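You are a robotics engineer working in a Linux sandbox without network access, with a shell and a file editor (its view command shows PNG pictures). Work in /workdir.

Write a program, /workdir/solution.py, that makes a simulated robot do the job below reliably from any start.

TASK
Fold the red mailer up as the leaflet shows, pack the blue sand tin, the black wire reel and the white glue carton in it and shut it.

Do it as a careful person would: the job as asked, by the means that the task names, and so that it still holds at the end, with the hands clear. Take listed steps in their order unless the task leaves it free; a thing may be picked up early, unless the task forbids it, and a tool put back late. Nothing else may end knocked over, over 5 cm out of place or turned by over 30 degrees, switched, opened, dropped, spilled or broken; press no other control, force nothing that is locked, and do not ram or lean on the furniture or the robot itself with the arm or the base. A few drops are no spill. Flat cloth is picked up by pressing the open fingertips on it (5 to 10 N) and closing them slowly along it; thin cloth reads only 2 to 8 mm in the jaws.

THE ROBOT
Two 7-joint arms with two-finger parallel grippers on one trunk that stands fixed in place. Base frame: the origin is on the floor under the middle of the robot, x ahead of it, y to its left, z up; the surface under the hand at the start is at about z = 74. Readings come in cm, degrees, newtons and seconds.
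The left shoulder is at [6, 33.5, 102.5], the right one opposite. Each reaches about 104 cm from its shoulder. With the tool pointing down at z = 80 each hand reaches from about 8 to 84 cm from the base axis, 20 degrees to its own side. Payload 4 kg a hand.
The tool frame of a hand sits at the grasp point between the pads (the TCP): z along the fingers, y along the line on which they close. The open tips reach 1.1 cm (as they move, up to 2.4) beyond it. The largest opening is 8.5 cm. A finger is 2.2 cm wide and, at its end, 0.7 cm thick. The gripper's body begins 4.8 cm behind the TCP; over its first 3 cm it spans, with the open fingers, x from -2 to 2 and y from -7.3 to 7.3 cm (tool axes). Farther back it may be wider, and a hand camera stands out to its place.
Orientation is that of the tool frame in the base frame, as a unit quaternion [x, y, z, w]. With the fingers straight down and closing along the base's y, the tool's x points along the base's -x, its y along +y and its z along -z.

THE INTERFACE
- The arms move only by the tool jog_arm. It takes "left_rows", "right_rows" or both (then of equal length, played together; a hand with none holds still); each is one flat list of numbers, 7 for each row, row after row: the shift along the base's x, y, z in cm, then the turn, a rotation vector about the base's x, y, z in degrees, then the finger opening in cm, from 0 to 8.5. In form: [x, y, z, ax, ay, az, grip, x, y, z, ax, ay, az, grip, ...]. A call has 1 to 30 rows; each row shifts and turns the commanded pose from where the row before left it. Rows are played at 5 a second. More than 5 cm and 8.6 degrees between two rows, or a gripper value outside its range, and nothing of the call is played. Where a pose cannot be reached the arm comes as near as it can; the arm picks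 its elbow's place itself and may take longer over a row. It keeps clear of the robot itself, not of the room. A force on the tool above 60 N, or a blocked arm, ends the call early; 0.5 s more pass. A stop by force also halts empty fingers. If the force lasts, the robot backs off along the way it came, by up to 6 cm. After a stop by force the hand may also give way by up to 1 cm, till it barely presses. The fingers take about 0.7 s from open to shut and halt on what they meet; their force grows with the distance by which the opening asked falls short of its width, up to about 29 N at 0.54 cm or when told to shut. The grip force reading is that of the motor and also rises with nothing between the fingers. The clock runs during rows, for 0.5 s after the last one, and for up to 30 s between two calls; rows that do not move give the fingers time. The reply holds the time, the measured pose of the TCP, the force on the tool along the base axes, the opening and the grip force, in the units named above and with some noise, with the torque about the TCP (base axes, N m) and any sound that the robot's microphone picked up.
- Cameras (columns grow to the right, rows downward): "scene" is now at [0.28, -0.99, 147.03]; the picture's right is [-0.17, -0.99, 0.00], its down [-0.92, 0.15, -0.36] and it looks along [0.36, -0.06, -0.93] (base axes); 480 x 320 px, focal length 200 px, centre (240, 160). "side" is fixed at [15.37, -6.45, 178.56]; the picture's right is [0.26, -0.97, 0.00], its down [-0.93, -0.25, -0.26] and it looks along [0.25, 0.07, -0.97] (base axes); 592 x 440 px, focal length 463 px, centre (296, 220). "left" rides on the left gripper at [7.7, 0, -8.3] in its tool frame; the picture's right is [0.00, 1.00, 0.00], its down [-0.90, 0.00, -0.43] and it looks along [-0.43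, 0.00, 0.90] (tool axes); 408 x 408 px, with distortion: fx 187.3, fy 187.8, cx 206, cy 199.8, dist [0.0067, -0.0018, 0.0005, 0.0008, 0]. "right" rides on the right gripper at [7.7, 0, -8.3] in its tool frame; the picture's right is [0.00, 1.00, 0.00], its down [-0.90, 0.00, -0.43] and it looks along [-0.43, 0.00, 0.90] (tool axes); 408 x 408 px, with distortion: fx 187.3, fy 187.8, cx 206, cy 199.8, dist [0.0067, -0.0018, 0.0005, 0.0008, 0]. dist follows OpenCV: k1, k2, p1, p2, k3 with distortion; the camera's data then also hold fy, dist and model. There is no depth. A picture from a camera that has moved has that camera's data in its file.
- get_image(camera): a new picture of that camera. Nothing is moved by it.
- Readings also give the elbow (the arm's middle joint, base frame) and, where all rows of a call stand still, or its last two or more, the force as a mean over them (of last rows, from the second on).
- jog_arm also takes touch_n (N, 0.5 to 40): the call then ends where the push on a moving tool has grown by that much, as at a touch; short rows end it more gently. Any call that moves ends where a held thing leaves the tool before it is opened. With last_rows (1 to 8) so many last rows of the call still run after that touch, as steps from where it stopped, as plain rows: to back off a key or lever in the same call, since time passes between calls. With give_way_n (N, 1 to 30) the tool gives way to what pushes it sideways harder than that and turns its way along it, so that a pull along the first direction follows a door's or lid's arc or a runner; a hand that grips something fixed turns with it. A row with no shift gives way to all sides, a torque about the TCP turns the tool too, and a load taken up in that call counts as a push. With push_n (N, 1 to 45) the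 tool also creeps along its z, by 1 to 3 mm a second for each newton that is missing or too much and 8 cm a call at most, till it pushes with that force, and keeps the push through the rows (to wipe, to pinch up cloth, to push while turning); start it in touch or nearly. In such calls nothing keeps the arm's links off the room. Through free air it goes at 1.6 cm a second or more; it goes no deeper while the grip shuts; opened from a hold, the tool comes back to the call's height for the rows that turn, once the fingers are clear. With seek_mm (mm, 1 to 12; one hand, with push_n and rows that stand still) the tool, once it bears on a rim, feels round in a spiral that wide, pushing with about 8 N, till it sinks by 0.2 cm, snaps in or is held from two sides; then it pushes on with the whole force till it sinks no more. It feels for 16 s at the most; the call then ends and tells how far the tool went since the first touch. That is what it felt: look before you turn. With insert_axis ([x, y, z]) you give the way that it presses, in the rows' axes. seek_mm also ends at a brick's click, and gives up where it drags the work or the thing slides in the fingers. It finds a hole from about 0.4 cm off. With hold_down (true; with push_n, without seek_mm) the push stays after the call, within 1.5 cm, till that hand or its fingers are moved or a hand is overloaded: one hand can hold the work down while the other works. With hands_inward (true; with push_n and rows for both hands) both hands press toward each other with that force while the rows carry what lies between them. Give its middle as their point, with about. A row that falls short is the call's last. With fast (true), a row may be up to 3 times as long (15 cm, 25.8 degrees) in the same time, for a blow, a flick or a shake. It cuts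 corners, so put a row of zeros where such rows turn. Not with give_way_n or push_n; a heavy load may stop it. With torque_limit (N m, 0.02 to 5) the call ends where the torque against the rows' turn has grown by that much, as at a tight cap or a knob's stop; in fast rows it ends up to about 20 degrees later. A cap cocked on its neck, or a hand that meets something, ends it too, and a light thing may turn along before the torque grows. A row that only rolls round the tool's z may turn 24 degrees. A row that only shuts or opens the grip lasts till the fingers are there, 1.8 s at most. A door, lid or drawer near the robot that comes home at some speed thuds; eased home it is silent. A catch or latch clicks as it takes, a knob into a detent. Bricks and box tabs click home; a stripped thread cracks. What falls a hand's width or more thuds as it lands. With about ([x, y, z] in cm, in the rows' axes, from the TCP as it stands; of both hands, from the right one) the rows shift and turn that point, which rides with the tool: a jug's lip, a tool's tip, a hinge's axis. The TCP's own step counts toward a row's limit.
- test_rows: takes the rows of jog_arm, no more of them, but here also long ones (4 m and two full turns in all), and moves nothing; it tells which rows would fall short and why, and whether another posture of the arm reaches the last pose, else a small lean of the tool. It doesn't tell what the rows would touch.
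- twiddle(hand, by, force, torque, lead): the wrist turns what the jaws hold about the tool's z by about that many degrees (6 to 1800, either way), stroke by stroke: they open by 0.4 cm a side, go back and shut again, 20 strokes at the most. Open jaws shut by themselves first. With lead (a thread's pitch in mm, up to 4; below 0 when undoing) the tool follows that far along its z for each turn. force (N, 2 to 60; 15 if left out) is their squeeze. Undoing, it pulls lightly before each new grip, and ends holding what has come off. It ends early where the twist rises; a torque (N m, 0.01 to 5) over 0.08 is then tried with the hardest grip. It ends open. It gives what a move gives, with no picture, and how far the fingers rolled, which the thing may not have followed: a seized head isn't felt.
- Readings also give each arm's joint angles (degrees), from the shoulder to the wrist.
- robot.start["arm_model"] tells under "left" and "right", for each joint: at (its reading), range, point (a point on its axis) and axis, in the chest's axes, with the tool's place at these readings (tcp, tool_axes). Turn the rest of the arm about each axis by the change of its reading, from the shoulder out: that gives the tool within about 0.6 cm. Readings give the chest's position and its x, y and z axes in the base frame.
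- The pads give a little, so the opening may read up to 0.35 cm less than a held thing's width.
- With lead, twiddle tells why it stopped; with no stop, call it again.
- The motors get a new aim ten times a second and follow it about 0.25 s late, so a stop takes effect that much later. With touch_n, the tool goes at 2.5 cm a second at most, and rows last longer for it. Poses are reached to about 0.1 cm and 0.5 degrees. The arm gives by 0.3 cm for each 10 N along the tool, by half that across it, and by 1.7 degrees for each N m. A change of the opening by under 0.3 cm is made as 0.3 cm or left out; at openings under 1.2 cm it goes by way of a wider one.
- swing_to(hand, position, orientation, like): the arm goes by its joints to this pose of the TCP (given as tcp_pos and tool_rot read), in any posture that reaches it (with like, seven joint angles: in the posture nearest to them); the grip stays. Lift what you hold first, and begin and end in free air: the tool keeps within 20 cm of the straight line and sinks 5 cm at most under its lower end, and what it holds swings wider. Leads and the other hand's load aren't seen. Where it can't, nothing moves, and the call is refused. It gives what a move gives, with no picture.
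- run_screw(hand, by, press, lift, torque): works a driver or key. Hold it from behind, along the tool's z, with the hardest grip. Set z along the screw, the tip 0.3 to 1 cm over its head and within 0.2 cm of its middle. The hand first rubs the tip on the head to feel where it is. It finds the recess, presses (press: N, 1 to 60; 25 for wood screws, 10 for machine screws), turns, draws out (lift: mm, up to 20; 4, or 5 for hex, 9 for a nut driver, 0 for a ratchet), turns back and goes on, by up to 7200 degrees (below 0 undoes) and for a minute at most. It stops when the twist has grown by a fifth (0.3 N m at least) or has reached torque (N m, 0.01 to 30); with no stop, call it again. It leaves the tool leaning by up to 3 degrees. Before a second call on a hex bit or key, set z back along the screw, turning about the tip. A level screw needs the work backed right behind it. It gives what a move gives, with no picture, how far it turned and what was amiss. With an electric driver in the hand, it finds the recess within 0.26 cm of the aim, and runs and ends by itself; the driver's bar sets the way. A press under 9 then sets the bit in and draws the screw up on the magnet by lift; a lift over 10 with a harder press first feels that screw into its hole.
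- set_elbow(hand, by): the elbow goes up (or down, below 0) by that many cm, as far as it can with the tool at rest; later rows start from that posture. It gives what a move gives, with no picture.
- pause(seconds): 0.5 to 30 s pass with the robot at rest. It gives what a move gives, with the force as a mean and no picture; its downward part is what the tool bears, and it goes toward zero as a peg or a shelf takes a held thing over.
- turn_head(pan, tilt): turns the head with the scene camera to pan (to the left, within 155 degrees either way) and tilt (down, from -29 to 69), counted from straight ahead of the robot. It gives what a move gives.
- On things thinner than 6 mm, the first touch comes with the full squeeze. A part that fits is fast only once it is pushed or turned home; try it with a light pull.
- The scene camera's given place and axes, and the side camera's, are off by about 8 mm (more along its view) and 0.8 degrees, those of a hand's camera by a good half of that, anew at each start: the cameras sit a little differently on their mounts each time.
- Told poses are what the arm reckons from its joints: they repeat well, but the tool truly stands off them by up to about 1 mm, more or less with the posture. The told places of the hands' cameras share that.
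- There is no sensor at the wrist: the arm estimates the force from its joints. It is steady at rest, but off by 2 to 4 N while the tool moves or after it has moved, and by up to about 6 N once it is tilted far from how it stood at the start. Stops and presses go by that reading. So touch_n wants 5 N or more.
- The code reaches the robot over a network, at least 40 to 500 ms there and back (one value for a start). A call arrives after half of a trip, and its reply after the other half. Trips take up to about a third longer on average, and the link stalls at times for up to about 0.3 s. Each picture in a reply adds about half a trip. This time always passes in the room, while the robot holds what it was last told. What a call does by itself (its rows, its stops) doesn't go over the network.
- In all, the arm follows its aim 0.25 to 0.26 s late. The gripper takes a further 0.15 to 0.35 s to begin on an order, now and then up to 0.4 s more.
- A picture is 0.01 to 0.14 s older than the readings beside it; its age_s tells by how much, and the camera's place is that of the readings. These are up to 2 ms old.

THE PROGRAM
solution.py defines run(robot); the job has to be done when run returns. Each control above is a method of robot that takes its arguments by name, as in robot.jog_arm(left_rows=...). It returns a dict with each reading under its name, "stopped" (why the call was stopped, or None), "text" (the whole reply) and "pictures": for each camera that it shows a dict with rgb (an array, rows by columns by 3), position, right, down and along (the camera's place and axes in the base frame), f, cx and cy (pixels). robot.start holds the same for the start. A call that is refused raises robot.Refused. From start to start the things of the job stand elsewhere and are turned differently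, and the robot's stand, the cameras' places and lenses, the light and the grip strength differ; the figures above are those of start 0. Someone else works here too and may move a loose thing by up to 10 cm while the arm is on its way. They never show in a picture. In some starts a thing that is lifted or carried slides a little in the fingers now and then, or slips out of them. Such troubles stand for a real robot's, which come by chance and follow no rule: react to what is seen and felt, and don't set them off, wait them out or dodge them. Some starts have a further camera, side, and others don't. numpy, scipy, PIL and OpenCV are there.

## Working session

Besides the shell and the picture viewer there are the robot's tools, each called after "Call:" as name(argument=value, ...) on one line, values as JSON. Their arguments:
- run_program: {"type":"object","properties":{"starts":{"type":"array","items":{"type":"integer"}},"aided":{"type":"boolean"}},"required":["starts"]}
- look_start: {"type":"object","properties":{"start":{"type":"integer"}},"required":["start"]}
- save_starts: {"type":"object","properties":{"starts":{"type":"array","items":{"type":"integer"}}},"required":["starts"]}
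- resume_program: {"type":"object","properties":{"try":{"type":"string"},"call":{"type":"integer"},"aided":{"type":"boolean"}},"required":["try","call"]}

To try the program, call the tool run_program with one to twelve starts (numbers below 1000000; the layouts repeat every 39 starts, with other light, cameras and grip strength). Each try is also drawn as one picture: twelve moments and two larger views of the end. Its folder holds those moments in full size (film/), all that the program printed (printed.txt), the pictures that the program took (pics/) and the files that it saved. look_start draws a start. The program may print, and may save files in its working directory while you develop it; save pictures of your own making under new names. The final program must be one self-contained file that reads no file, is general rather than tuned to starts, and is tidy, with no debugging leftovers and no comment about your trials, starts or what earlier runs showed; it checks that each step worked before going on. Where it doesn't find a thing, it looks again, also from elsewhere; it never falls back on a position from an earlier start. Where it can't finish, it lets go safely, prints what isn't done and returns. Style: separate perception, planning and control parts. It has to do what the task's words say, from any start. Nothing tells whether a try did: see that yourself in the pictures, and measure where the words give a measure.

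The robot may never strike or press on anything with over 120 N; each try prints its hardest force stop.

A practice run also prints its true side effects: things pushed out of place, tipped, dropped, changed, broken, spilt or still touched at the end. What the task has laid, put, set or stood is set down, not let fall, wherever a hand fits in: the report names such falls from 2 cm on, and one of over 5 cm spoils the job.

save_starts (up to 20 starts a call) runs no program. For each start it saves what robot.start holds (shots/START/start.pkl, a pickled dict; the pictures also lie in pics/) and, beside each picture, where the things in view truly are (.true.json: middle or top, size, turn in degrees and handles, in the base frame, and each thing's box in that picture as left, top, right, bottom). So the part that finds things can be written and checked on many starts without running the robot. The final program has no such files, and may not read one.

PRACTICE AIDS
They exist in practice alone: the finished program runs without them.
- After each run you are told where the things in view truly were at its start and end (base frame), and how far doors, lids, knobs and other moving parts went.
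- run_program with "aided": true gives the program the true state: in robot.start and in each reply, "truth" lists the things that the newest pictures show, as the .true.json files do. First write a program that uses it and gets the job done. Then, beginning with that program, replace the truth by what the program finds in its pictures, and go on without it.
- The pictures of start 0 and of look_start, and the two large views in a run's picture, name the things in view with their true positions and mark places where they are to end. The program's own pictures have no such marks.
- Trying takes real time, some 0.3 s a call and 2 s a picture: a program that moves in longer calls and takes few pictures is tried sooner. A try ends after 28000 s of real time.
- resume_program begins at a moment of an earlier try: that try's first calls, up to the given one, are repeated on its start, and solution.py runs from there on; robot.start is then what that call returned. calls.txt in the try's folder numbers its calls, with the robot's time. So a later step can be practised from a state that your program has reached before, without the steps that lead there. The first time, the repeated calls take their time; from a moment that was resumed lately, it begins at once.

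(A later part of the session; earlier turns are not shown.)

Call:
run_program(starts=[47,67,39,41,55,65,68,75,76,43], aided=true)

```text
start 47: the program ran to its end; ended at 785 s after 358 calls; force stops 1, the hardest at 60 N; side effects: none; picture: runs/027_start47/film.png
truly, at the start (base frame, cm): red mailer middle [30.5, 4.7, 74.1], turned -90.0 degrees; blue sand tin middle [37.7, -29.1, 76.5], turned -14.0 degrees; red mailer inside top [30.9, 4.7, 74.3], turned -90.0 degrees; black wire reel middle [39.5, -21.7, 76.3], turned -14.0 degrees; white glue carton middle [41.2, -14.8, 76.3], turned -14.0 degrees; red mailer lid middle [47.4, 4.7, 74.1], turned to -0.0 degrees (shut 90.0, open 0.0); red mailer back wall middle [39.1, 4.7, 74.1], turned to -0.0 degrees (shut 90.0, open 0.0); red mailer left lid wing middle [47.6, 15.0, 74.1], turned to 0.0 degrees (shut 90.0, open 0.0); red mailer tuck flap middle [55.5, 4.7, 74.1], turned to -0.0 degrees (shut 90.0, open 0.0); red mailer left back ear middle [38.9, 16.2, 74.1], turned to 0.0 degrees (shut 90.0, open 0.0); red mailer right lid wing middle [47.5, -5.6, 74.1], turned to 0.0 degrees (shut 90.0, open 0.0); red mailer right back ear middle [38.9, -6.8, 74.1], turned to 0.0 degrees (shut 90.0, open 0.0); red mailer left outer wall middle [30.5, 17.0, 74.1], turned to -0.0 degrees (shut 90.0, open 0.0); red mailer left wall top middle [30.5, 20.2, 74.1], turned to 0.0 degrees (shut 90.0, open 0.0); refill goods board middle [39.4, -22.1, 74.5], turned -14.0 degrees; red mailer right outer wall middle [30.5, -7.5, 74.1], turned to -0.0 degrees (shut 90.0, open 0.0)
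truly, at the end (base frame, cm): red mailer middle [48.9, 14.1, 74.1], turned 180.0 degrees; blue sand tin middle [44.9, 11.7, 75.8], turned 57.0 degrees; red mailer inside top [48.9, 13.7, 74.3], turned 180.0 degrees; black wire reel middle [51.7, 11.7, 75.6], turned 36.0 degrees; white glue carton middle [49.0, 16.7, 75.6], turned 0.0 degrees; red mailer front wall middle [49.0, 19.7, 77.0], turned to 89.1 degrees (shut 90.0, open 0.0); red mailer tuck flap middle [49.0, 19.4, 76.9], turned to 88.4 degrees (shut 90.0, open 0.0); red mailer back wall middle [48.9, 8.5, 77.1], turned to 91.3 degrees (shut 90.0, open 0.0); red mailer lid middle [48.9, 14.0, 79.7], turned to 91.1 degrees (shut 90.0, open 0.0); red mailer left wall top middle [58.0, 14.0, 80.0], turned to 85.1 degrees (shut 90.0, open 0.0); red mailer right wall top middle [39.9, 14.1, 80.0], turned to 89.4 degrees (shut 90.0, open 0.0); red mailer left front ear middle [58.0, 17.2, 77.0], turned to 89.5 degrees (shut 90.0, open 0.0); red mailer right front ear middle [39.9, 17.3, 77.0], turned to 89.5 degrees (shut 90.0, open 0.0); red mailer left back ear middle [58.0, 10.9, 76.9], turned to 89.5 degrees (shut 90.0, open 0.0); red mailer right back ear middle [39.9, 11.0, 76.9], turned to 89.5 degrees (shut 90.0, open 0.0); red mailer left lid wing middle [57.2, 14.0, 77.6], turned to 89.0 degrees (shut 90.0, open 0.0)
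truly, parts that move: red mailer lid turns from 90 (shut) to 0 (open) degrees: -0 at the start, -10.9 to 91.1 on the way, 91.1 at the end; red mailer back wall turns from 90 (shut) to 0 (open) degrees: -0 at the start, -0 to 159.9 on the way, 91.3 at the end; red mailer left lid wing turns from 90 (shut) to 0 (open) degrees: 0 at the start, 0 to 153 on the way, 89 at the end; red mailer tuck flap turns from 90 (shut) to 0 (open) degrees: -0 at the start, -0.3 to 117.6 on the way, 88.4 at the end; red mailer left back ear turns from 90 (shut) to 0 (open) degrees: 0 at the start, -70.7 to 150 on the way, 89.5 at the end; red mailer right lid wing turns from 90 (shut) to 0 (open) degrees: 0 at the start, -3.3 to 155.9 on the way, 88.9 at the end; red mailer right back ear turns from 90 (shut) to 0 (open) degrees: 0 at the start, -70.7 to 148.6 on the way, 89.5 at the end; red mailer left outer wall turns from 90 (shut) to 0 (open) degrees: -0 at the start, -0 to 90.5 on the way, 89.5 at the end
Backing off: stopped in row 6 (left hand): the force on the tool passed its limit at 60 N (the readings are from after the stop); the commanded pose is now the measured one
Backing off: stopped in row 2 (right hand): the arm was blocked (upper arm on something outside); the commanded pose is now the measured one
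DONE t=785

start 67: the program ran to its end; ended at 146 s after 69 calls; force stops 0; side effects: none; picture: runs/027_start67/film.png
truly, at the start (base frame, cm): red mailer middle [61.8, 15.1, 74.1], turned -104.0 degrees; blue sand tin middle [68.1, -16.7, 76.5], turned 144.0 degrees; red mailer inside top [62.2, 15.0, 74.3], turned -104.0 degrees; black wire reel middle [63.6, -22.8, 76.3], turned 144.0 degrees; white glue carton middle [59.4, -28.5, 76.3], turned 144.0 degrees; red mailer front wall middle [53.5, 17.2, 74.1], turned to 0.0 degrees (shut 90.0, open 0.0); red mailer left front ear middle [56.5, 28.3, 74.1], turned to -0.0 degrees (shut 90.0, open 0.0); refill goods board middle [63.8, -22.4, 74.5], turned 144.0 degrees; red mailer right front ear middle [50.8, 6.1, 74.1], turned to -0.0 degrees (shut 90.0, open 0.0); red mailer left outer wall middle [64.8, 27.0, 74.1], turned to -0.0 degrees (shut 90.0, open 0.0); red mailer left wall top middle [65.6, 30.1, 74.1], turned to 0.0 degrees (shut 90.0, open 0.0); red mailer right outer wall middle [58.7, 3.2, 74.1], turned to -0.0 degrees (shut 90.0, open 0.0); red mailer left inner wall middle [66.4, 33.2, 74.1], turned to 0.0 degrees (shut 90.0, open 0.0); red mailer back wall middle [70.1, 13.0, 74.1], turned to -0.0 degrees (shut 90.0, open 0.0); red mailer right wall top middle [57.9, 0.1, 74.1], turned to 0.0 degrees (shut 90.0, open 0.0); red mailer right inner wall middle [57.1, -3.0, 74.1], turned to 0.0 degrees (shut 90.0, open 0.0)
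truly, at the end (base frame, cm): red mailer middle [67.2, 14.3, 74.2], turned -105.0 degrees; blue sand tin middle [68.1, -16.7, 76.5], turned 144.0 degrees; red mailer inside top [67.6, 14.2, 74.3], turned -105.0 degrees; black wire reel middle [63.6, -22.8, 76.3], turned 144.0 degrees; white glue carton middle [59.4, -28.5, 76.3], turned 144.0 degrees; red mailer right inner wall middle [62.4, -3.7, 74.2], turned to -0.1 degrees (shut 90.0, open 0.0); red mailer right wall top middle [63.2, -0.7, 74.2], turned to -0.1 degrees (shut 90.0, open 0.0); red mailer left inner wall middle [71.9, 32.4, 74.2], turned to -0.0 degrees (shut 90.0, open 0.0); red mailer left wall top middle [71.1, 29.3, 74.2], turned to -0.1 degrees (shut 90.0, open 0.0); red mailer right outer wall middle [64.1, 2.5, 74.2], turned to 0.5 degrees (shut 90.0, open 0.0); red mailer left front ear middle [62.0, 27.5, 74.2], turned to 0.7 degrees (shut 90.0, open 0.0); red mailer right back ear middle [72.4, 1.1, 74.2], turned to 0.8 degrees (shut 90.0, open 0.0); red mailer left outer wall middle [70.3, 26.1, 74.2], turned to 0.1 degrees (shut 90.0, open 0.0); red mailer right front ear middle [56.1, 5.3, 74.2], turned to 0.4 degrees (shut 90.0, open 0.0); red mailer right lid wing middle [81.0, 0.0, 74.2], turned to 0.2 degrees (shut 90.0, open 0.0); red mailer left back ear middle [78.3, 23.3, 74.2], turned to 0.1 degrees (shut 90.0, open 0.0)
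truly, parts that move: red mailer front wall turns from 90 (shut) to 0 (open) degrees: 0 at the start, 0 to 0.2 on the way, 0.1 at the end; red mailer left front ear turns from 90 (shut) to 0 (open) degrees: -0 at the start, -0 to 0.8 on the way, 0.7 at the end; red mailer right front ear turns from 90 (shut) to 0 (open) degrees: -0 at the start, -0 to 0.4 on the way, 0.4 at the end; red mailer left outer wall turns from 90 (shut) to 0 (open) degrees: -0 at the start, -0 to 0.5 on the way, 0.1 at the end; red mailer left wall top turns from 90 (shut) to 0 (open) degrees: 0 at the start, -0.2 to 0 on the way, -0.1 at the end; red mailer right outer wall turns from 90 (shut) to 0 (open) degrees: -0 at the start, -0 to 0.9 on the way, 0.5 at the end; red mailer left inner wall turns from 90 (shut) to 0 (open) degrees: 0 at the start, -0.1 to 0 on the way, -0 at the end; red mailer back wall turns from 90 (shut) to 0 (open) degrees: -0 at the start, -0 to 0.2 on the way, 0.1 at the end
STOPPED it did not work in 7 tries

start 39: the program ran to its end; ended at 150 s after 66 calls; force stops 12, the hardest at 66 N; side effects: none; picture: runs/027_start39/film.png
truly, at the start (base frame, cm): red mailer middle [34.1, 18.1, 74.1], turned -68.0 degrees; blue sand tin middle [34.9, -17.8, 76.5], turned 176.0 degrees; red mailer inside top [34.4, 18.2, 74.3], turned -68.0 degrees; black wire reel middle [34.3, -25.4, 76.3], turned 176.0 degrees; white glue carton middle [33.8, -32.4, 76.3], turned 176.0 degrees; red mailer right lid wing middle [53.7, 14.7, 74.1], turned to 0.0 degrees (shut 90.0, open 0.0); red mailer right back ear middle [46.1, 10.5, 74.1], turned to 0.0 degrees (shut 90.0, open 0.0); red mailer lid middle [49.8, 24.3, 74.1], turned to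 -0.0 degrees (shut 90.0, open 0.0); refill goods board middle [34.4, -25.0, 74.5], turned 176.0 degrees; mailer leaflet middle [75.7, 19.8, 87.3], turned -92.0 degrees; red mailer back wall middle [42.0, 21.2, 74.1], turned to -0.0 degrees (shut 90.0, open 0.0); red mailer right outer wall middle [38.5, 6.7, 74.1], turned to -0.0 degrees (shut 90.0, open 0.0); red mailer right wall top middle [39.7, 3.6, 74.1], turned to 0.0 degrees (shut 90.0, open 0.0); red mailer right inner wall middle [40.9, 0.7, 74.1], turned to 0.0 degrees (shut 90.0, open 0.0); red mailer tuck flap middle [57.3, 27.2, 74.1], turned to -0.0 degrees (shut 90.0, open 0.0); red mailer left lid wing middle [46.1, 33.9, 74.1], turned to 0.0 degrees (shut 90.0, open 0.0)
truly, at the end (base frame, cm): red mailer middle [34.3, 17.9, 74.1], turned -68.0 degrees; blue sand tin middle [34.9, -17.8, 76.5], turned 176.0 degrees; red mailer inside top [34.7, 18.0, 74.3], turned -68.0 degrees; black wire reel middle [34.3, -25.4, 76.3], turned 176.0 degrees; white glue carton middle [33.8, -32.4, 76.3], turned 176.0 degrees; red mailer left back ear middle [37.8, 31.7, 74.2], turned to 0.1 degrees (shut 90.0, open 0.0); red mailer right inner wall middle [41.3, 0.6, 74.2], turned to 0.0 degrees (shut 90.0, open 0.0); red mailer right wall top middle [40.1, 3.5, 74.2], turned to -0.0 degrees (shut 90.0, open 0.0); red mailer right outer wall middle [38.9, 6.5, 74.2], turned to 0.0 degrees (shut 90.0, open 0.0); red mailer right front ear middle [30.8, 4.1, 74.2], turned to 0.1 degrees (shut 90.0, open 0.0); red mailer left lid wing middle [46.2, 33.8, 74.2], turned to 0.1 degrees (shut 90.0, open 0.0); red mailer left wall top middle [28.5, 32.2, 74.2], turned to -0.0 degrees (shut 90.0, open 0.0); red mailer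 left inner wall middle [27.3, 35.2, 74.2], turned to -0.0 degrees (shut 90.0, open 0.0); red mailer left outer wall middle [29.7, 29.2, 74.2], turned to 0.3 degrees (shut 90.0, open 0.0); red mailer right back ear middle [46.4, 10.4, 74.2], turned to 0.2 degrees (shut 90.0, open 0.0); red mailer back wall middle [42.2, 21.1, 74.1], turned to -0.0 degrees (shut 90.0, open 0.0)
truly, parts that move: red mailer right lid wing turns from 90 (shut) to 0 (open) degrees: 0 at the start, 0 to 0 on the way, 0 at the end; red mailer right back ear turns from 90 (shut) to 0 (open) degrees: 0 at the start, 0 to 0.2 on the way, 0.2 at the end; red mailer lid turns from 90 (shut) to 0 (open) degrees: -0 at the start, -0 to -0 on the way, -0 at the end; red mailer back wall turns from 90 (shut) to 0 (open) degrees: -0 at the start, -0 to -0 on the way, -0 at the end; red mailer right outer wall turns from 90 (shut) to 0 (open) degrees: -0 at the start, -0 to 0.2 on the way, 0 at the end; red mailer right wall top turns from 90 (shut) to 0 (open) degrees: 0 at the start, 0 to 0 on the way, -0 at the end; red mailer right inner wall turns from 90 (shut) to 0 (open) degrees: 0 at the start, 0 to 0 on the way, 0 at the end; red mailer tuck flap turns from 90 (shut) to 0 (open) degrees: -0 at the start, -0 to -0 on the way, -0 at the end
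Backing off: stopped in row 5 (left hand): the force on the tool passed its limit at 60 N (the readings are from after the stop); the commanded pose is now the measured one
Backing off: stopped in row 5 (left hand): the force on the tool passed its limit at 60 N (the readings are from after the stop); the commanded pose is now the measured one
Backing off: stopped in row 6 (left hand): the force on the tool passed its limit at 60 N (the readings are from after the stop); the commanded pose is now the measured one
Backing off: stopped in row 8 (left hand): the force on the tool passed its limit at 60 N (the readings are from after the stop); the commanded pose is now the measured one
Backing off: stopped in row 8 (left hand): the force on the tool passed its limit at 60 N (the readings are from after the stop); the commanded pose is now the measured one
Backing off: stopped in row 8 (left hand): the force on the tool passed its limit at 60 N (the readings are from after the stop); the commanded pose is now the measured one
Backing off: stopped in row 5 (left hand): the force on the tool passed its limit at 61 N (the readings are from after the stop); the commanded pose is now the measured one
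STOPPED it did not work in 7 tries

start 41: the program ran to its end; ended at 823 s after 381 calls; force stops 0; side effects: none; picture: runs/027_start41/film.png
truly, at the start (base frame, cm): red mailer middle [62.6, 13.9, 74.1], turned -86.0 degrees; blue sand tin middle [56.4, -23.0, 76.5], turned -85.0 degrees; red mailer inside top [63.0, 13.9, 74.3], turned -86.0 degrees; black wire reel middle [63.9, -22.3, 76.3], turned -85.0 degrees; white glue carton middle [71.0, -21.7, 76.3], turned -85.0 degrees; red mailer front wall middle [54.1, 13.3, 74.1], turned to 0.0 degrees (shut 90.0, open 0.0); red mailer left front ear middle [53.4, 24.7, 74.1], turned to -0.0 degrees (shut 90.0, open 0.0); red mailer right front ear middle [55.1, 1.8, 74.1], turned to -0.0 degrees (shut 90.0, open 0.0); red mailer left outer wall middle [61.7, 26.1, 74.1], turned to -0.0 degrees (shut 90.0, open 0.0); refill goods board middle [63.5, -22.4, 74.5], turned -85.0 degrees; red mailer right outer wall middle [63.5, 1.7, 74.1], turned to -0.0 degrees (shut 90.0, open 0.0); red mailer left wall top middle [61.5, 29.3, 74.1], turned to 0.0 degrees (shut 90.0, open 0.0); red mailer back wall middle [71.2, 14.5, 74.1], turned to -0.0 degrees (shut 90.0, open 0.0); red mailer right wall top middle [63.8, -1.5, 74.1], turned to 0.0 degrees (shut 90.0, open 0.0); red mailer left inner wall middle [61.2, 32.5, 74.1], turned to 0.0 degrees (shut 90.0, open 0.0); red mailer left back ear middle [70.2, 26.0, 74.1], turned to 0.0 degrees (shut 90.0, open 0.0)
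truly, at the end (base frame, cm): red mailer middle [59.3, 20.0, 74.1], turned -180.0 degrees; blue sand tin middle [55.3, 17.3, 75.8], turned -14.0 degrees; red mailer inside top [59.3, 19.6, 74.3], turned -180.0 degrees; black wire reel middle [62.1, 17.4, 75.6], turned -20.0 degrees; white glue carton middle [59.5, 22.7, 75.6], turned 1.0 degrees; red mailer back wall middle [59.3, 14.4, 77.1], turned to 91.3 degrees (shut 90.0, open 0.0); red mailer front wall middle [59.3, 25.7, 77.0], turned to 89.1 degrees (shut 90.0, open 0.0); red mailer tuck flap middle [59.3, 25.4, 76.9], turned to 88.5 degrees (shut 90.0, open 0.0); red mailer lid middle [59.3, 19.9, 79.7], turned to 91.1 degrees (shut 90.0, open 0.0); red mailer left wall top middle [68.3, 20.0, 80.0], turned to 85.3 degrees (shut 90.0, open 0.0); red mailer right wall top middle [50.3, 19.9, 80.0], turned to 88.7 degrees (shut 90.0, open 0.0); red mailer left front ear middle [68.3, 23.2, 77.0], turned to 89.5 degrees (shut 90.0, open 0.0); red mailer left back ear middle [68.3, 16.9, 76.9], turned to 89.5 degrees (shut 90.0, open 0.0); red mailer right back ear middle [50.3, 16.8, 76.9], turned to 89.5 degrees (shut 90.0, open 0.0); red mailer left lid wing middle [67.6, 19.9, 77.6], turned to 89.0 degrees (shut 90.0, open 0.0); red mailer right lid wing middle [51.1, 19.9, 77.6], turned to 89.1 degrees (shut 90.0, open 0.0)
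truly, parts that move: red mailer front wall turns from 90 (shut) to 0 (open) degrees: 0 at the start, 0 to 161.5 on the way, 89.1 at the end; red mailer left front ear turns from 90 (shut) to 0 (open) degrees: -0 at the start, -78.9 to 152.7 on the way, 89.5 at the end; red mailer right front ear turns from 90 (shut) to 0 (open) degrees: -0 at the start, -78.9 to 143.4 on the way, 89.5 at the end; red mailer left outer wall turns from 90 (shut) to 0 (open) degrees: -0 at the start, -0 to 90.6 on the way, 89.5 at the end; red mailer right outer wall turns from 90 (shut) to 0 (open) degrees: -0 at the start, -0.2 to 90.5 on the way, 89.5 at the end; red mailer left wall top turns from 90 (shut) to 0 (open) degrees: 0 at the start, -8.6 to 99.1 on the way, 85.3 at the end; red mailer back wall turns from 90 (shut) to 0 (open) degrees: -0 at the start, -0.2 to 162.2 on the way, 91.3 at the end; red mailer right wall top turns from 90 (shut) to 0 (open) degrees: 0 at the start, 0 to 99.5 on the way, 88.7 at the end
Backing off: stopped in row 3 (right hand): the arm was blocked (upper arm on something outside); the commanded pose is now the measured one
Backing off: the black wire reel is not in the hand
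DONE t=822

start 55: the program ran to its end; ended at 777 s after 357 calls; force stops 0; side effects: none; picture: runs/027_start55/film.png
truly, at the start (base frame, cm): red mailer middle [39.6, 0.9, 74.1], turned -67.0 degrees; blue sand tin middle [32.7, -31.7, 76.5], turned -114.0 degrees; red mailer inside top [40.0, 1.1, 74.3], turned -67.0 degrees; black wire reel middle [39.6, -34.8, 76.3], turned -114.0 degrees; white glue carton middle [46.1, -37.6, 76.3], turned -114.0 degrees; refill goods board middle [39.3, -34.6, 74.5], turned -114.0 degrees; red mailer front wall middle [31.8, -2.4, 74.1], turned to 0.0 degrees (shut 90.0, open 0.0); red mailer back wall middle [47.5, 4.4, 74.1], turned to -0.0 degrees (shut 90.0, open 0.0); red mailer right outer wall middle [44.5, -10.3, 74.1], turned to -0.0 degrees (shut 90.0, open 0.0); red mailer right front ear middle [36.4, -12.9, 74.1], turned to -0.0 degrees (shut 90.0, open 0.0); red mailer left outer wall middle [34.7, 12.2, 74.1], turned to -0.0 degrees (shut 90.0, open 0.0); red mailer left front ear middle [27.3, 8.1, 74.1], turned to -0.0 degrees (shut 90.0, open 0.0); red mailer right wall top middle [45.7, -13.3, 74.1], turned to 0.0 degrees (shut 90.0, open 0.0); red mailer right back ear middle [51.9, -6.2, 74.1], turned to 0.0 degrees (shut 90.0, open 0.0); red mailer left back ear middle [42.8, 14.8, 74.1], turned to 0.0 degrees (shut 90.0, open 0.0); red mailer left wall top middle [33.4, 15.2, 74.1], turned to 0.0 degrees (shut 90.0, open 0.0)
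truly, at the end (base frame, cm): red mailer middle [49.2, 12.5, 74.1], turned -180.0 degrees; blue sand tin middle [45.3, 9.9, 75.8], turned -45.0 degrees; black wire reel middle [52.0, 10.0, 75.6], turned -44.0 degrees; white glue carton middle [49.3, 14.9, 75.6], turned 0.0 degrees; red mailer front wall middle [49.2, 18.1, 77.0], turned to 89.1 degrees (shut 90.0, open 0.0); red mailer back wall middle [49.2, 6.9, 77.1], turned to 91.3 degrees (shut 90.0, open 0.0); red mailer tuck flap middle [49.2, 17.8, 76.9], turned to 88.5 degrees (shut 90.0, open 0.0); red mailer lid middle [49.2, 12.4, 79.7], turned to 91.1 degrees (shut 90.0, open 0.0); red mailer left wall top middle [58.2, 12.5, 79.9], turned to 91.2 degrees (shut 90.0, open 0.0); red mailer right wall top middle [40.2, 12.4, 79.9], turned to 92.3 degrees (shut 90.0, open 0.0); red mailer left front ear middle [58.2, 15.7, 77.0], turned to 89.5 degrees (shut 90.0, open 0.0); red mailer right front ear middle [40.2, 15.6, 77.0], turned to 89.5 degrees (shut 90.0, open 0.0); red mailer left back ear middle [58.2, 9.4, 76.9], turned to 89.5 degrees (shut 90.0, open 0.0); red mailer right back ear middle [40.2, 9.3, 76.9], turned to 89.5 degrees (shut 90.0, open 0.0); red mailer left lid wing middle [57.4, 12.4, 77.6], turned to 89.4 degrees (shut 90.0, open 0.0); red mailer right lid wing middle [41.0, 12.4, 77.6], turned to 90.0 degrees (shut 90.0, open 0.0)
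truly, parts that move: red mailer front wall turns from 90 (shut) to 0 (open) degrees: 0 at the start, 0 to 161.9 on the way, 89.1 at the end; red mailer back wall turns from 90 (shut) to 0 (open) degrees: -0 at the start, -0.1 to 161.7 on the way, 91.3 at the end; red mailer right outer wall turns from 90 (shut) to 0 (open) degrees: -0 at the start, -0.2 to 90.5 on the way, 89.5 at the end; red mailer right front ear turns from 90 (shut) to 0 (open) degrees: -0 at the start, -78.9 to 148.3 on the way, 89.5 at the end; red mailer left outer wall turns from 90 (shut) to 0 (open) degrees: -0 at the start, -0 to 90.5 on the way, 89.5 at the end; red mailer left front ear turns from 90 (shut) to 0 (open) degrees: -0 at the start, -78.9 to 144.2 on the way, 89.5 at the end; red mailer right wall top turns from 90 (shut) to 0 (open) degrees: 0 at the start, 0 to 99.3 on the way, 92.3 at the end; red mailer right back ear turns from 90 (shut) to 0 (open) degrees: 0 at the start, -76.3 to 149.1 on the way, 89.5 at the end
Backing off: the fingers lost their hold
DONE t=776

start 65: the program crashed; ended at 207 s after 82 calls; force stops 0; side effects: none; picture: runs/027_start65/film.png
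truly, at the start (base frame, cm): red mailer middle [34.8, 16.7, 74.1], turned -85.0 degrees; blue sand tin middle [41.2, -15.8, 76.5], turned 94.0 degrees; red mailer inside top [35.2, 16.7, 74.3], turned -85.0 degrees; black wire reel middle [33.6, -16.4, 76.3], turned 94.0 degrees; white glue carton middle [26.5, -16.9, 76.3], turned 94.0 degrees; red mailer left lid wing middle [50.9, 28.4, 74.1], turned to 0.0 degrees (shut 90.0, open 0.0); red mailer lid middle [51.7, 18.1, 74.1], turned to -0.0 degrees (shut 90.0, open 0.0); refill goods board middle [34.0, -16.4, 74.5], turned 94.0 degrees; red mailer left back ear middle [42.2, 28.8, 74.1], turned to 0.0 degrees (shut 90.0, open 0.0); red mailer back wall middle [43.3, 17.4, 74.1], turned to -0.0 degrees (shut 90.0, open 0.0); red mailer tuck flap middle [59.7, 18.8, 74.1], turned to -0.0 degrees (shut 90.0, open 0.0); red mailer left outer wall middle [33.8, 28.9, 74.1], turned to -0.0 degrees (shut 90.0, open 0.0); red mailer right lid wing middle [52.6, 7.8, 74.1], turned to 0.0 degrees (shut 90.0, open 0.0); red mailer left wall top middle [33.5, 32.1, 74.1], turned to 0.0 degrees (shut 90.0, open 0.0); mailer leaflet middle [75.0, 14.5, 87.3], turned -90.0 degrees; red mailer right back ear middle [44.2, 6.0, 74.1], turned to 0.0 degrees (shut 90.0, open 0.0)
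truly, at the end (base frame, cm): red mailer middle [34.8, 14.2, 74.2], turned -90.0 degrees; blue sand tin middle [41.2, -15.8, 76.5], turned 94.0 degrees; red mailer inside top [35.2, 14.2, 74.3], turned -90.0 degrees; black wire reel middle [33.6, -16.4, 76.3], turned 94.0 degrees; white glue carton middle [26.5, -16.9, 76.3], turned 94.0 degrees; red mailer right lid wing middle [39.0, 3.9, 85.5], turned to -1.2 degrees (shut 90.0, open 0.0); red mailer tuck flap middle [37.9, 14.2, 93.3], turned to 0.3 degrees (shut 90.0, open 0.0); red mailer right front ear middle [27.0, 3.4, 76.6], turned to -44.0 degrees (shut 90.0, open 0.0); red mailer right back ear middle [41.7, 3.3, 77.1], turned to -39.6 degrees (shut 90.0, open 0.0); red mailer right wall top middle [34.8, -1.2, 74.2], turned to 1.2 degrees (shut 90.0, open 0.0); red mailer right inner wall middle [34.8, -4.4, 74.2], turned to -0.0 degrees (shut 90.0, open 0.0); red mailer lid middle [39.0, 14.2, 85.4], turned to 0.3 degrees (shut 90.0, open 0.0); red mailer right outer wall middle [34.8, 2.0, 74.2], turned to -0.0 degrees (shut 90.0, open 0.0); red mailer left lid wing middle [38.9, 24.6, 85.4], turned to 0.5 degrees (shut 90.0, open 0.0); red mailer front wall middle [28.7, 14.2, 77.0], turned to 81.8 degrees (shut 90.0, open 0.0); refill goods board middle [34.0, -16.4, 74.5], turned 94.0 degrees
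truly, parts that move: red mailer left lid wing turns from 90 (shut) to 0 (open) degrees: 0 at the start, 0 to 14 on the way, 0.5 at the end; red mailer lid turns from 90 (shut) to 0 (open) degrees: -0 at the start, -11.3 to 6.3 on the way, 0.3 at the end; red mailer left back ear turns from 90 (shut) to 0 (open) degrees: 0 at the start, -71.5 to 0.4 on the way, -39.6 at the end; red mailer back wall turns from 90 (shut) to 0 (open) degrees: -0 at the start, -0.1 to 160.2 on the way, 97.2 at the end; red mailer tuck flap turns from 90 (shut) to 0 (open) degrees: -0 at the start, -0 to 0.3 on the way, 0.3 at the end; red mailer left outer wall turns from 90 (shut) to 0 (open) degrees: -0 at the start, -0 to 1 on the way, 0 at the end; red mailer right lid wing turns from 90 (shut) to 0 (open) degrees: 0 at the start, -3 to 0.2 on the way, -1.2 at the end; red mailer left wall top turns from 90 (shut) to 0 (open) degrees: 0 at the start, 0 to 0 on the way, -0 at the end
 in FOLDS])
    ~~~~~~~~~~~~^^^^^^^^^^^^^^^^^^^^^^^^^^^^^^^^^^^^^^^^^^^
  File "solution.py", line 1231, in inspect
    self.views = self.look_from(*place)
                 ~~~~~~~~~~~~~~^^^^^^^^
  File "solution.py", line 1210, in look_from
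    self.arms.park(*(lookout(self.mailer, hand, turn, outward) for hand in HANDS))
    ~~~~~~~~~~~~~~^^^^^^^^^^^^^^^^^^^^^^^^^^^^^^^^^^^^^^^^^^^^^^^^^^^^^^^^^^^^^^^^
  File "solution.py", line 1075, in park
    self.play([Move(*poses)])
    ~~~~~~~~~^^^^^^^^^^^^^^^^
  File "solution.py", line 1491, in play
    try: _play(self,[mv])
         ~~~~~^^^^^^^^^^^
  File "solution.py", line 1098, in play
    (self.press if move.press else self.follow)(waypoints, move)
    ~~~~~~~~~~~~~~~~~~~~~~~~~~~~~~~~~~~~~~~~~~~^^^^^^^^^^^^^^^^^
  File "solution.py", line 1104, in follow
    waypoints = track[self.jog(self.uncramped(track[:ROWS_PER_CALL]), move):]
                      ~~~~~~~~^^^^^^^^^^^^^^^^^^^^^^^^^^^^^^^^^^^^^^^^^^^^^
  File "solution.py", line 1147, in jog
    raise Trouble(stop)
<run_path>.Trouble: stopped in row 3 (right hand): the arm was blocked (upper arm on something outside); the commanded pose is now the measured one

During handling of the above exception, another exception occurred:

Traceback (most recent call last):
  File "solution.py", line 1484, in run
    except Trouble as trouble: print('STOPPED',trouble); job.arms.back_off(); return
                                                         ~~~~~~~~~~~~~~~~~^^
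  File "solution.py", line 1169, in back_off
    self.play([Move(*paths, step=2)])
    ~~~~~~~~~^^^^^^^^^^^^^^^^^^^^^^^^
  File "solution.py", line 1491, in play
    try: _play(self,[mv])
         ~~~~~^^^^^^^^^^^
  File "solution.py", line 1098, in play
    (self.press if move.press else self.follow)(waypoints, move)
    ~~~~~~~~~~~~~~~~~~~~~~~~~~~~~~~~~~~~~~~~~~~^^^^^^^^^^^^^^^^^
  File "solution.py", line 1104, in follow
    waypoints = track[self.jog(self.uncramped(track[:ROWS_PER_CALL]), move):]
                      ~~~~~~~~^^^^^^^^^^^^^^^^^^^^^^^^^^^^^^^^^^^^^^^^^^^^^
  File "solution.py", line 1147, in jog
    raise Trouble(stop)
<run_path>.Trouble: stopped in row 3 (right hand): the arm was blocked (upper arm on something outside); the commanded pose is now the measured one

start 68: the program ran to its end; ended at 763 s after 336 calls; force stops 0; side effects: none; picture: runs/027_start68/film.png
truly, at the start (base frame, cm): red mailer middle [33.9, 10.3, 74.1], turned -106.0 degrees; blue sand tin middle [31.2, -27.1, 76.5], turned -26.0 degrees; red mailer inside top [34.3, 10.1, 74.3], turned -106.0 degrees; black wire reel middle [34.6, -20.3, 76.3], turned -26.0 degrees; white glue carton middle [37.8, -14.0, 76.3], turned -26.0 degrees; red mailer left lid wing middle [53.1, 15.6, 74.1], turned to 0.0 degrees (shut 90.0, open 0.0); red mailer left back ear middle [45.1, 19.0, 74.1], turned to 0.0 degrees (shut 90.0, open 0.0); red mailer lid middle [50.2, 5.7, 74.1], turned to -0.0 degrees (shut 90.0, open 0.0); red mailer back wall middle [42.2, 7.9, 74.1], turned to -0.0 degrees (shut 90.0, open 0.0); red mailer tuck flap middle [57.9, 3.5, 74.1], turned to -0.0 degrees (shut 90.0, open 0.0); mailer leaflet middle [76.2, 11.1, 87.3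], turned -87.0 degrees; red mailer left outer wall middle [37.2, 22.1, 74.1], turned to -0.0 degrees (shut 90.0, open 0.0); red mailer left wall top middle [38.1, 25.2, 74.1], turned to 0.0 degrees (shut 90.0, open 0.0); red mailer left inner wall middle [38.9, 28.2, 74.1], turned to 0.0 degrees (shut 90.0, open 0.0); red mailer right lid wing middle [47.5, -4.3, 74.1], turned to 0.0 degrees (shut 90.0, open 0.0); red mailer right back ear middle [38.9, -3.1, 74.1], turned to 0.0 degrees (shut 90.0, open 0.0)
truly, at the end (base frame, cm): red mailer middle [48.8, 15.3, 74.1], turned -180.0 degrees; blue sand tin middle [44.9, 12.9, 75.8], turned 46.0 degrees; red mailer inside top [48.8, 14.9, 74.3], turned -180.0 degrees; black wire reel middle [51.5, 12.9, 75.6], turned 44.0 degrees; white glue carton middle [48.8, 17.8, 75.6], turned 0.0 degrees; red mailer front wall middle [48.8, 21.0, 77.0], turned to 89.2 degrees (shut 90.0, open 0.0); red mailer back wall middle [48.8, 9.8, 77.1], turned to 91.2 degrees (shut 90.0, open 0.0); red mailer tuck flap middle [48.8, 20.7, 76.9], turned to 88.3 degrees (shut 90.0, open 0.0); red mailer lid middle [48.8, 15.3, 79.7], turned to 91.2 degrees (shut 90.0, open 0.0); red mailer left wall top middle [57.8, 15.4, 80.0], turned to 84.5 degrees (shut 90.0, open 0.0); red mailer right wall top middle [39.8, 15.3, 79.9], turned to 92.5 degrees (shut 90.0, open 0.0); red mailer left front ear middle [57.8, 18.6, 76.9], turned to 89.5 degrees (shut 90.0, open 0.0); red mailer right front ear middle [39.8, 18.5, 76.9], turned to 89.5 degrees (shut 90.0, open 0.0); red mailer left back ear middle [57.8, 12.3, 76.9], turned to 89.5 degrees (shut 90.0, open 0.0); red mailer right back ear middle [39.8, 12.2, 76.9], turned to 89.5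 degrees (shut 90.0, open 0.0); red mailer left lid wing middle [57.0, 15.3, 77.6], turned to 89.0 degrees (shut 90.0, open 0.0)
truly, parts that move: red mailer left lid wing turns from 90 (shut) to 0 (open) degrees: 0 at the start, 0 to 152.9 on the way, 89 at the end; red mailer left back ear turns from 90 (shut) to 0 (open) degrees: 0 at the start, -70.3 to 148.9 on the way, 89.5 at the end; red mailer lid turns from 90 (shut) to 0 (open) degrees: -0 at the start, -10.7 to 91.3 on the way, 91.2 at the end; red mailer back wall turns from 90 (shut) to 0 (open) degrees: -0 at the start, -0.1 to 159.8 on the way, 91.2 at the end; red mailer tuck flap turns from 90 (shut) to 0 (open) degrees: -0 at the start, -0 to 115.2 on the way, 88.3 at the end; red mailer left outer wall turns from 90 (shut) to 0 (open) degrees: -0 at the start, -0 to 90.5 on the way, 89.5 at the end; red mailer left wall top turns from 90 (shut) to 0 (open) degrees: 0 at the start, -8.4 to 98.7 on the way, 84.5 at the end; red mailer left inner wall turns from 90 (shut) to 0 (open) degrees: 0 at the start, -10.4 to 109.9 on the way, 94.8 at the end
DONE t=763

start 75: the program ran to its end; ended at 785 s after 345 calls; force stops 1, the hardest at 60 N; side effects: none; picture: runs/027_start75/film.png
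truly, at the start (base frame, cm): red mailer middle [34.9, -0.6, 74.1], turned -70.0 degrees; blue sand tin middle [51.7, -30.4, 76.5], turned 88.0 degrees; red mailer inside top [35.3, -0.5, 74.3], turned -70.0 degrees; black wire reel middle [44.1, -30.2, 76.3], turned 88.0 degrees; white glue carton middle [37.0, -29.9, 76.3], turned 88.0 degrees; red mailer back wall middle [43.0, 2.3, 74.1], turned to -0.0 degrees (shut 90.0, open 0.0); red mailer front wall middle [26.9, -3.6, 74.1], turned to 0.0 degrees (shut 90.0, open 0.0); red mailer right outer wall middle [39.1, -12.1, 74.1], turned to -0.0 degrees (shut 90.0, open 0.0); refill goods board middle [44.5, -30.2, 74.5], turned 88.0 degrees; red mailer right back ear middle [46.8, -8.5, 74.1], turned to 0.0 degrees (shut 90.0, open 0.0); red mailer left outer wall middle [30.7, 10.9, 74.1], turned to -0.0 degrees (shut 90.0, open 0.0); red mailer left back ear middle [38.9, 13.0, 74.1], turned to 0.0 degrees (shut 90.0, open 0.0); red mailer lid middle [50.8, 5.2, 74.1], turned to -0.0 degrees (shut 90.0, open 0.0); red mailer right wall top middle [40.3, -15.2, 74.1], turned to 0.0 degrees (shut 90.0, open 0.0); red mailer left wall top middle [29.6, 13.9, 74.1], turned to 0.0 degrees (shut 90.0, open 0.0); red mailer right front ear middle [31.0, -14.3, 74.1], turned to -0.0 degrees (shut 90.0, open 0.0)
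truly, at the end (base frame, cm): red mailer middle [49.0, 12.0, 74.1], turned -179.0 degrees; black wire reel middle [51.6, 9.5, 75.6], turned 158.0 degrees; white glue carton middle [48.8, 14.6, 75.6], turned 180.0 degrees; red mailer front wall middle [48.9, 17.7, 77.0], turned to 89.2 degrees (shut 90.0, open 0.0); red mailer back wall middle [49.1, 6.4, 77.1], turned to 91.2 degrees (shut 90.0, open 0.0); red mailer tuck flap middle [48.9, 17.4, 76.9], turned to 88.4 degrees (shut 90.0, open 0.0); red mailer lid middle [49.0, 11.9, 79.7], turned to 91.2 degrees (shut 90.0, open 0.0); red mailer left wall top middle [58.0, 12.1, 80.0], turned to 85.6 degrees (shut 90.0, open 0.0); red mailer right wall top middle [40.0, 11.8, 80.0], turned to 89.3 degrees (shut 90.0, open 0.0); red mailer left front ear middle [58.0, 15.3, 77.0], turned to 89.5 degrees (shut 90.0, open 0.0); red mailer right front ear middle [39.9, 15.0, 77.0], turned to 89.5 degrees (shut 90.0, open 0.0); red mailer right back ear middle [40.0, 8.7, 76.9], turned to 89.5 degrees (shut 90.0, open 0.0); red mailer left back ear middle [58.1, 9.0, 76.9], turned to 89.5 degrees (shut 90.0, open 0.0); red mailer left lid wing middle [57.2, 12.1, 77.6], turned to 90.5 degrees (shut 90.0, open 0.0); red mailer right lid wing middle [40.8, 11.8, 77.6], turned to 89.5 degrees (shut 90.0, open 0.0); red mailer left inner wall middle [57.6, 12.1, 77.2], turned to 93.7 degrees (shut 90.0, open 0.0)
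truly, parts that move: red mailer back wall turns from 90 (shut) to 0 (open) degrees: -0 at the start, -0 to 161.8 on the way, 91.2 at the end; red mailer front wall turns from 90 (shut) to 0 (open) degrees: 0 at the start, 0 to 162 on the way, 89.2 at the end; red mailer right outer wall turns from 90 (shut) to 0 (open) degrees: -0 at the start, -0.2 to 90.5 on the way, 89.5 at the end; red mailer right back ear turns from 90 (shut) to 0 (open) degrees: 0 at the start, -76.6 to 149.3 on the way, 89.5 at the end; red mailer left outer wall turns from 90 (shut) to 0 (open) degrees: -0 at the start, -0 to 90.5 on the way, 89.5 at the end; red mailer left back ear turns from 90 (shut) to 0 (open) degrees: 0 at the start, -76.6 to 149.9 on the way, 89.5 at the end; red mailer lid turns from 90 (shut) to 0 (open) degrees: -0 at the start, -14.2 to 91.2 on the way, 91.2 at the end; red mailer right wall top turns from 90 (shut) to 0 (open) degrees: 0 at the start, 0 to 99.4 on the way, 89.3 at the end
Backing off: stopped in row 2 (right hand): the force on the tool passed its limit at 60 N (the readings are from after the stop); the commanded pose is now the measured one
DONE t=784

start 76: the program ran to its end; ended at 755 s after 351 calls; force stops 0; side effects: none; picture: runs/027_start76/film.png
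truly, at the start (base frame, cm): red mailer middle [34.4, 10.9, 74.1], turned -61.0 degrees; blue sand tin middle [28.0, -19.0, 76.5], turned -93.0 degrees; red mailer inside top [34.8, 11.1, 74.3], turned -61.0 degrees; black wire reel middle [35.6, -19.3, 76.3], turned -93.0 degrees; white glue carton middle [42.7, -19.6, 76.3], turned -93.0 degrees; red mailer right lid wing middle [54.3, 9.9, 74.1], turned to 0.0 degrees (shut 90.0, open 0.0); red mailer lid middle [49.3, 19.0, 74.1], turned to -0.0 degrees (shut 90.0, open 0.0); mailer leaflet middle [75.0, 14.5, 87.3], turned -90.0 degrees; red mailer tuck flap middle [56.3, 22.8, 74.1], turned to -0.0 degrees (shut 90.0, open 0.0); red mailer right back ear middle [47.3, 4.8, 74.1], turned to 0.0 degrees (shut 90.0, open 0.0); red mailer back wall middle [41.9, 15.0, 74.1], turned to -0.0 degrees (shut 90.0, open 0.0); red mailer left lid wing middle [44.4, 28.1, 74.1], turned to 0.0 degrees (shut 90.0, open 0.0); refill goods board middle [35.2, -19.3, 74.5], turned -93.0 degrees; red mailer right outer wall middle [40.3, 0.1, 74.1], turned to -0.0 degrees (shut 90.0, open 0.0); red mailer right wall top middle [41.8, -2.7, 74.1], turned to 0.0 degrees (shut 90.0, open 0.0); red mailer left back ear middle [36.3, 25.0, 74.1], turned to 0.0 degrees (shut 90.0, open 0.0)
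truly, at the end (base frame, cm): red mailer middle [49.0, 12.2, 74.1], turned -179.0 degrees; blue sand tin middle [44.8, 9.5, 75.8], turned -22.0 degrees; red mailer inside top [49.0, 11.8, 74.3], turned -179.0 degrees; black wire reel middle [51.7, 9.7, 75.6], turned -22.0 degrees; white glue carton middle [48.9, 14.7, 75.6], turned 2.0 degrees; red mailer front wall middle [48.9, 17.9, 77.0], turned to 89.3 degrees (shut 90.0, open 0.0); red mailer tuck flap middle [48.9, 17.6, 76.9], turned to 88.3 degrees (shut 90.0, open 0.0); red mailer back wall middle [49.0, 6.6, 77.1], turned to 91.2 degrees (shut 90.0, open 0.0); red mailer lid middle [49.0, 12.1, 79.7], turned to 91.2 degrees (shut 90.0, open 0.0); red mailer left wall top middle [58.0, 12.3, 80.0], turned to 86.3 degrees (shut 90.0, open 0.0); red mailer right wall top middle [39.9, 12.0, 79.9], turned to 92.5 degrees (shut 90.0, open 0.0); red mailer left front ear middle [57.9, 15.5, 76.9], turned to 89.5 degrees (shut 90.0, open 0.0); red mailer right front ear middle [39.9, 15.2, 76.9], turned to 89.5 degrees (shut 90.0, open 0.0); red mailer right back ear middle [40.0, 8.9, 76.9], turned to 89.5 degrees (shut 90.0, open 0.0); red mailer left back ear middle [58.0, 9.2, 76.9], turned to 89.5 degrees (shut 90.0, open 0.0); red mailer left lid wing middle [57.2, 12.3, 77.6], turned to 89.7 degrees (shut 90.0, open 0.0)
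truly, parts that move: red mailer right lid wing turns from 90 (shut) to 0 (open) degrees: 0 at the start, -5.7 to 154.2 on the way, 88.9 at the end; red mailer lid turns from 90 (shut) to 0 (open) degrees: -0 at the start, -11 to 91.3 on the way, 91.2 at the end; red mailer tuck flap turns from 90 (shut) to 0 (open) degrees: -0 at the start, -0.8 to 126.7 on the way, 88.3 at the end; red mailer right back ear turns from 90 (shut) to 0 (open) degrees: 0 at the start, -70.8 to 146.9 on the way, 89.5 at the end; red mailer back wall turns from 90 (shut) to 0 (open) degrees: -0 at the start, -0.1 to 160 on the way, 91.2 at the end; red mailer left lid wing turns from 90 (shut) to 0 (open) degrees: 0 at the start, 0 to 154.8 on the way, 89.7 at the end; red mailer right outer wall turns from 90 (shut) to 0 (open) degrees: -0 at the start, -0.3 to 90.5 on the way, 89.5 at the end; red mailer right wall top turns from 90 (shut) to 0 (open) degrees: 0 at the start, -0.1 to 99.3 on the way, 92.5 at the end
Backing off: stopped in row 6 (right hand): the arm was blocked (upper arm on something outside); the commanded pose is now the measured one
DONE t=754

start 43: the program ran to its end; ended at 760 s after 329 calls; force stops 0; side effects: none; picture: runs/027_start43/film.png
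truly, at the start (base frame, cm): red mailer middle [41.6, 12.5, 74.1], turned -123.0 degrees; blue sand tin middle [38.9, -18.9, 76.5], turned -144.0 degrees; red mailer inside top [41.9, 12.3, 74.3], turned -123.0 degrees; black wire reel middle [43.4, -25.1, 76.3], turned -144.0 degrees; white glue carton middle [47.6, -30.8, 76.3], turned -144.0 degrees; refill goods board middle [43.2, -24.7, 74.5], turned -144.0 degrees; red mailer back wall middle [48.8, 7.9, 74.1], turned to -0.0 degrees (shut 90.0, open 0.0); red mailer front wall middle [34.4, 17.1, 74.1], turned to 0.0 degrees (shut 90.0, open 0.0); red mailer left outer wall middle [48.2, 22.8, 74.1], turned to -0.0 degrees (shut 90.0, open 0.0); red mailer left back ear middle [54.9, 17.6, 74.1], turned to 0.0 degrees (shut 90.0, open 0.0); red mailer right outer wall middle [35.0, 2.2, 74.1], turned to -0.0 degrees (shut 90.0, open 0.0); red mailer left wall top middle [49.9, 25.5, 74.1], turned to 0.0 degrees (shut 90.0, open 0.0); red mailer right back ear middle [42.5, -1.7, 74.1], turned to 0.0 degrees (shut 90.0, open 0.0); red mailer left front ear middle [40.7, 26.7, 74.1], turned to -0.0 degrees (shut 90.0, open 0.0); red mailer lid middle [55.9, 3.4, 74.1], turned to -0.0 degrees (shut 90.0, open 0.0); red mailer right front ear middle [28.3, 7.3, 74.1], turned to -0.0 degrees (shut 90.0, open 0.0)
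truly, at the end (base frame, cm): red mailer middle [48.9, 11.9, 74.1], turned 180.0 degrees; blue sand tin middle [44.8, 9.2, 75.8], turned -43.0 degrees; red mailer inside top [48.9, 11.5, 74.3], turned 180.0 degrees; black wire reel middle [51.6, 9.3, 75.6], turned -45.0 degrees; white glue carton middle [49.0, 14.4, 75.6], turned -1.0 degrees; red mailer front wall middle [48.9, 17.6, 77.0], turned to 89.2 degrees (shut 90.0, open 0.0); red mailer back wall middle [48.9, 6.3, 77.1], turned to 91.2 degrees (shut 90.0, open 0.0); red mailer tuck flap middle [48.9, 17.3, 76.9], turned to 88.4 degrees (shut 90.0, open 0.0); red mailer lid middle [48.9, 11.9, 79.7], turned to 91.2 degrees (shut 90.0, open 0.0); red mailer left wall top middle [57.9, 11.9, 80.0], turned to 87.5 degrees (shut 90.0, open 0.0); red mailer right wall top middle [39.9, 11.9, 80.0], turned to 89.4 degrees (shut 90.0, open 0.0); red mailer left front ear middle [57.9, 15.1, 77.0], turned to 89.5 degrees (shut 90.0, open 0.0); red mailer right front ear middle [39.9, 15.1, 77.0], turned to 89.5 degrees (shut 90.0, open 0.0); red mailer left back ear middle [57.9, 8.8, 76.9], turned to 89.5 degrees (shut 90.0, open 0.0); red mailer right back ear middle [39.9, 8.8, 76.9], turned to 89.5 degrees (shut 90.0, open 0.0); red mailer left lid wing middle [57.1, 11.9, 77.6], turned to 89.2 degrees (shut 90.0, open 0.0)
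truly, parts that move: red mailer back wall turns from 90 (shut) to 0 (open) degrees: -0 at the start, -0 to 160.5 on the way, 91.2 at the end; red mailer front wall turns from 90 (shut) to 0 (open) degrees: 0 at the start, 0 to 161.6 on the way, 89.2 at the end; red mailer left outer wall turns from 90 (shut) to 0 (open) degrees: -0 at the start, -0 to 90.5 on the way, 89.5 at the end; red mailer left back ear turns from 90 (shut) to 0 (open) degrees: 0 at the start, -72.6 to 147.9 on the way, 89.5 at the end; red mailer right outer wall turns from 90 (shut) to 0 (open) degrees: -0 at the start, -0.3 to 90.5 on the way, 89.5 at the end; red mailer left wall top turns from 90 (shut) to 0 (open) degrees: 0 at the start, 0 to 99.1 on the way, 87.5 at the end; red mailer right back ear turns from 90 (shut) to 0 (open) degrees: 0 at the start, -72.6 to 149.5 on the way, 89.5 at the end; red mailer left front ear turns from 90 (shut) to 0 (open) degrees: -0 at the start, -78.9 to 143.5 on the way, 89.5 at the end
DONE t=759
```

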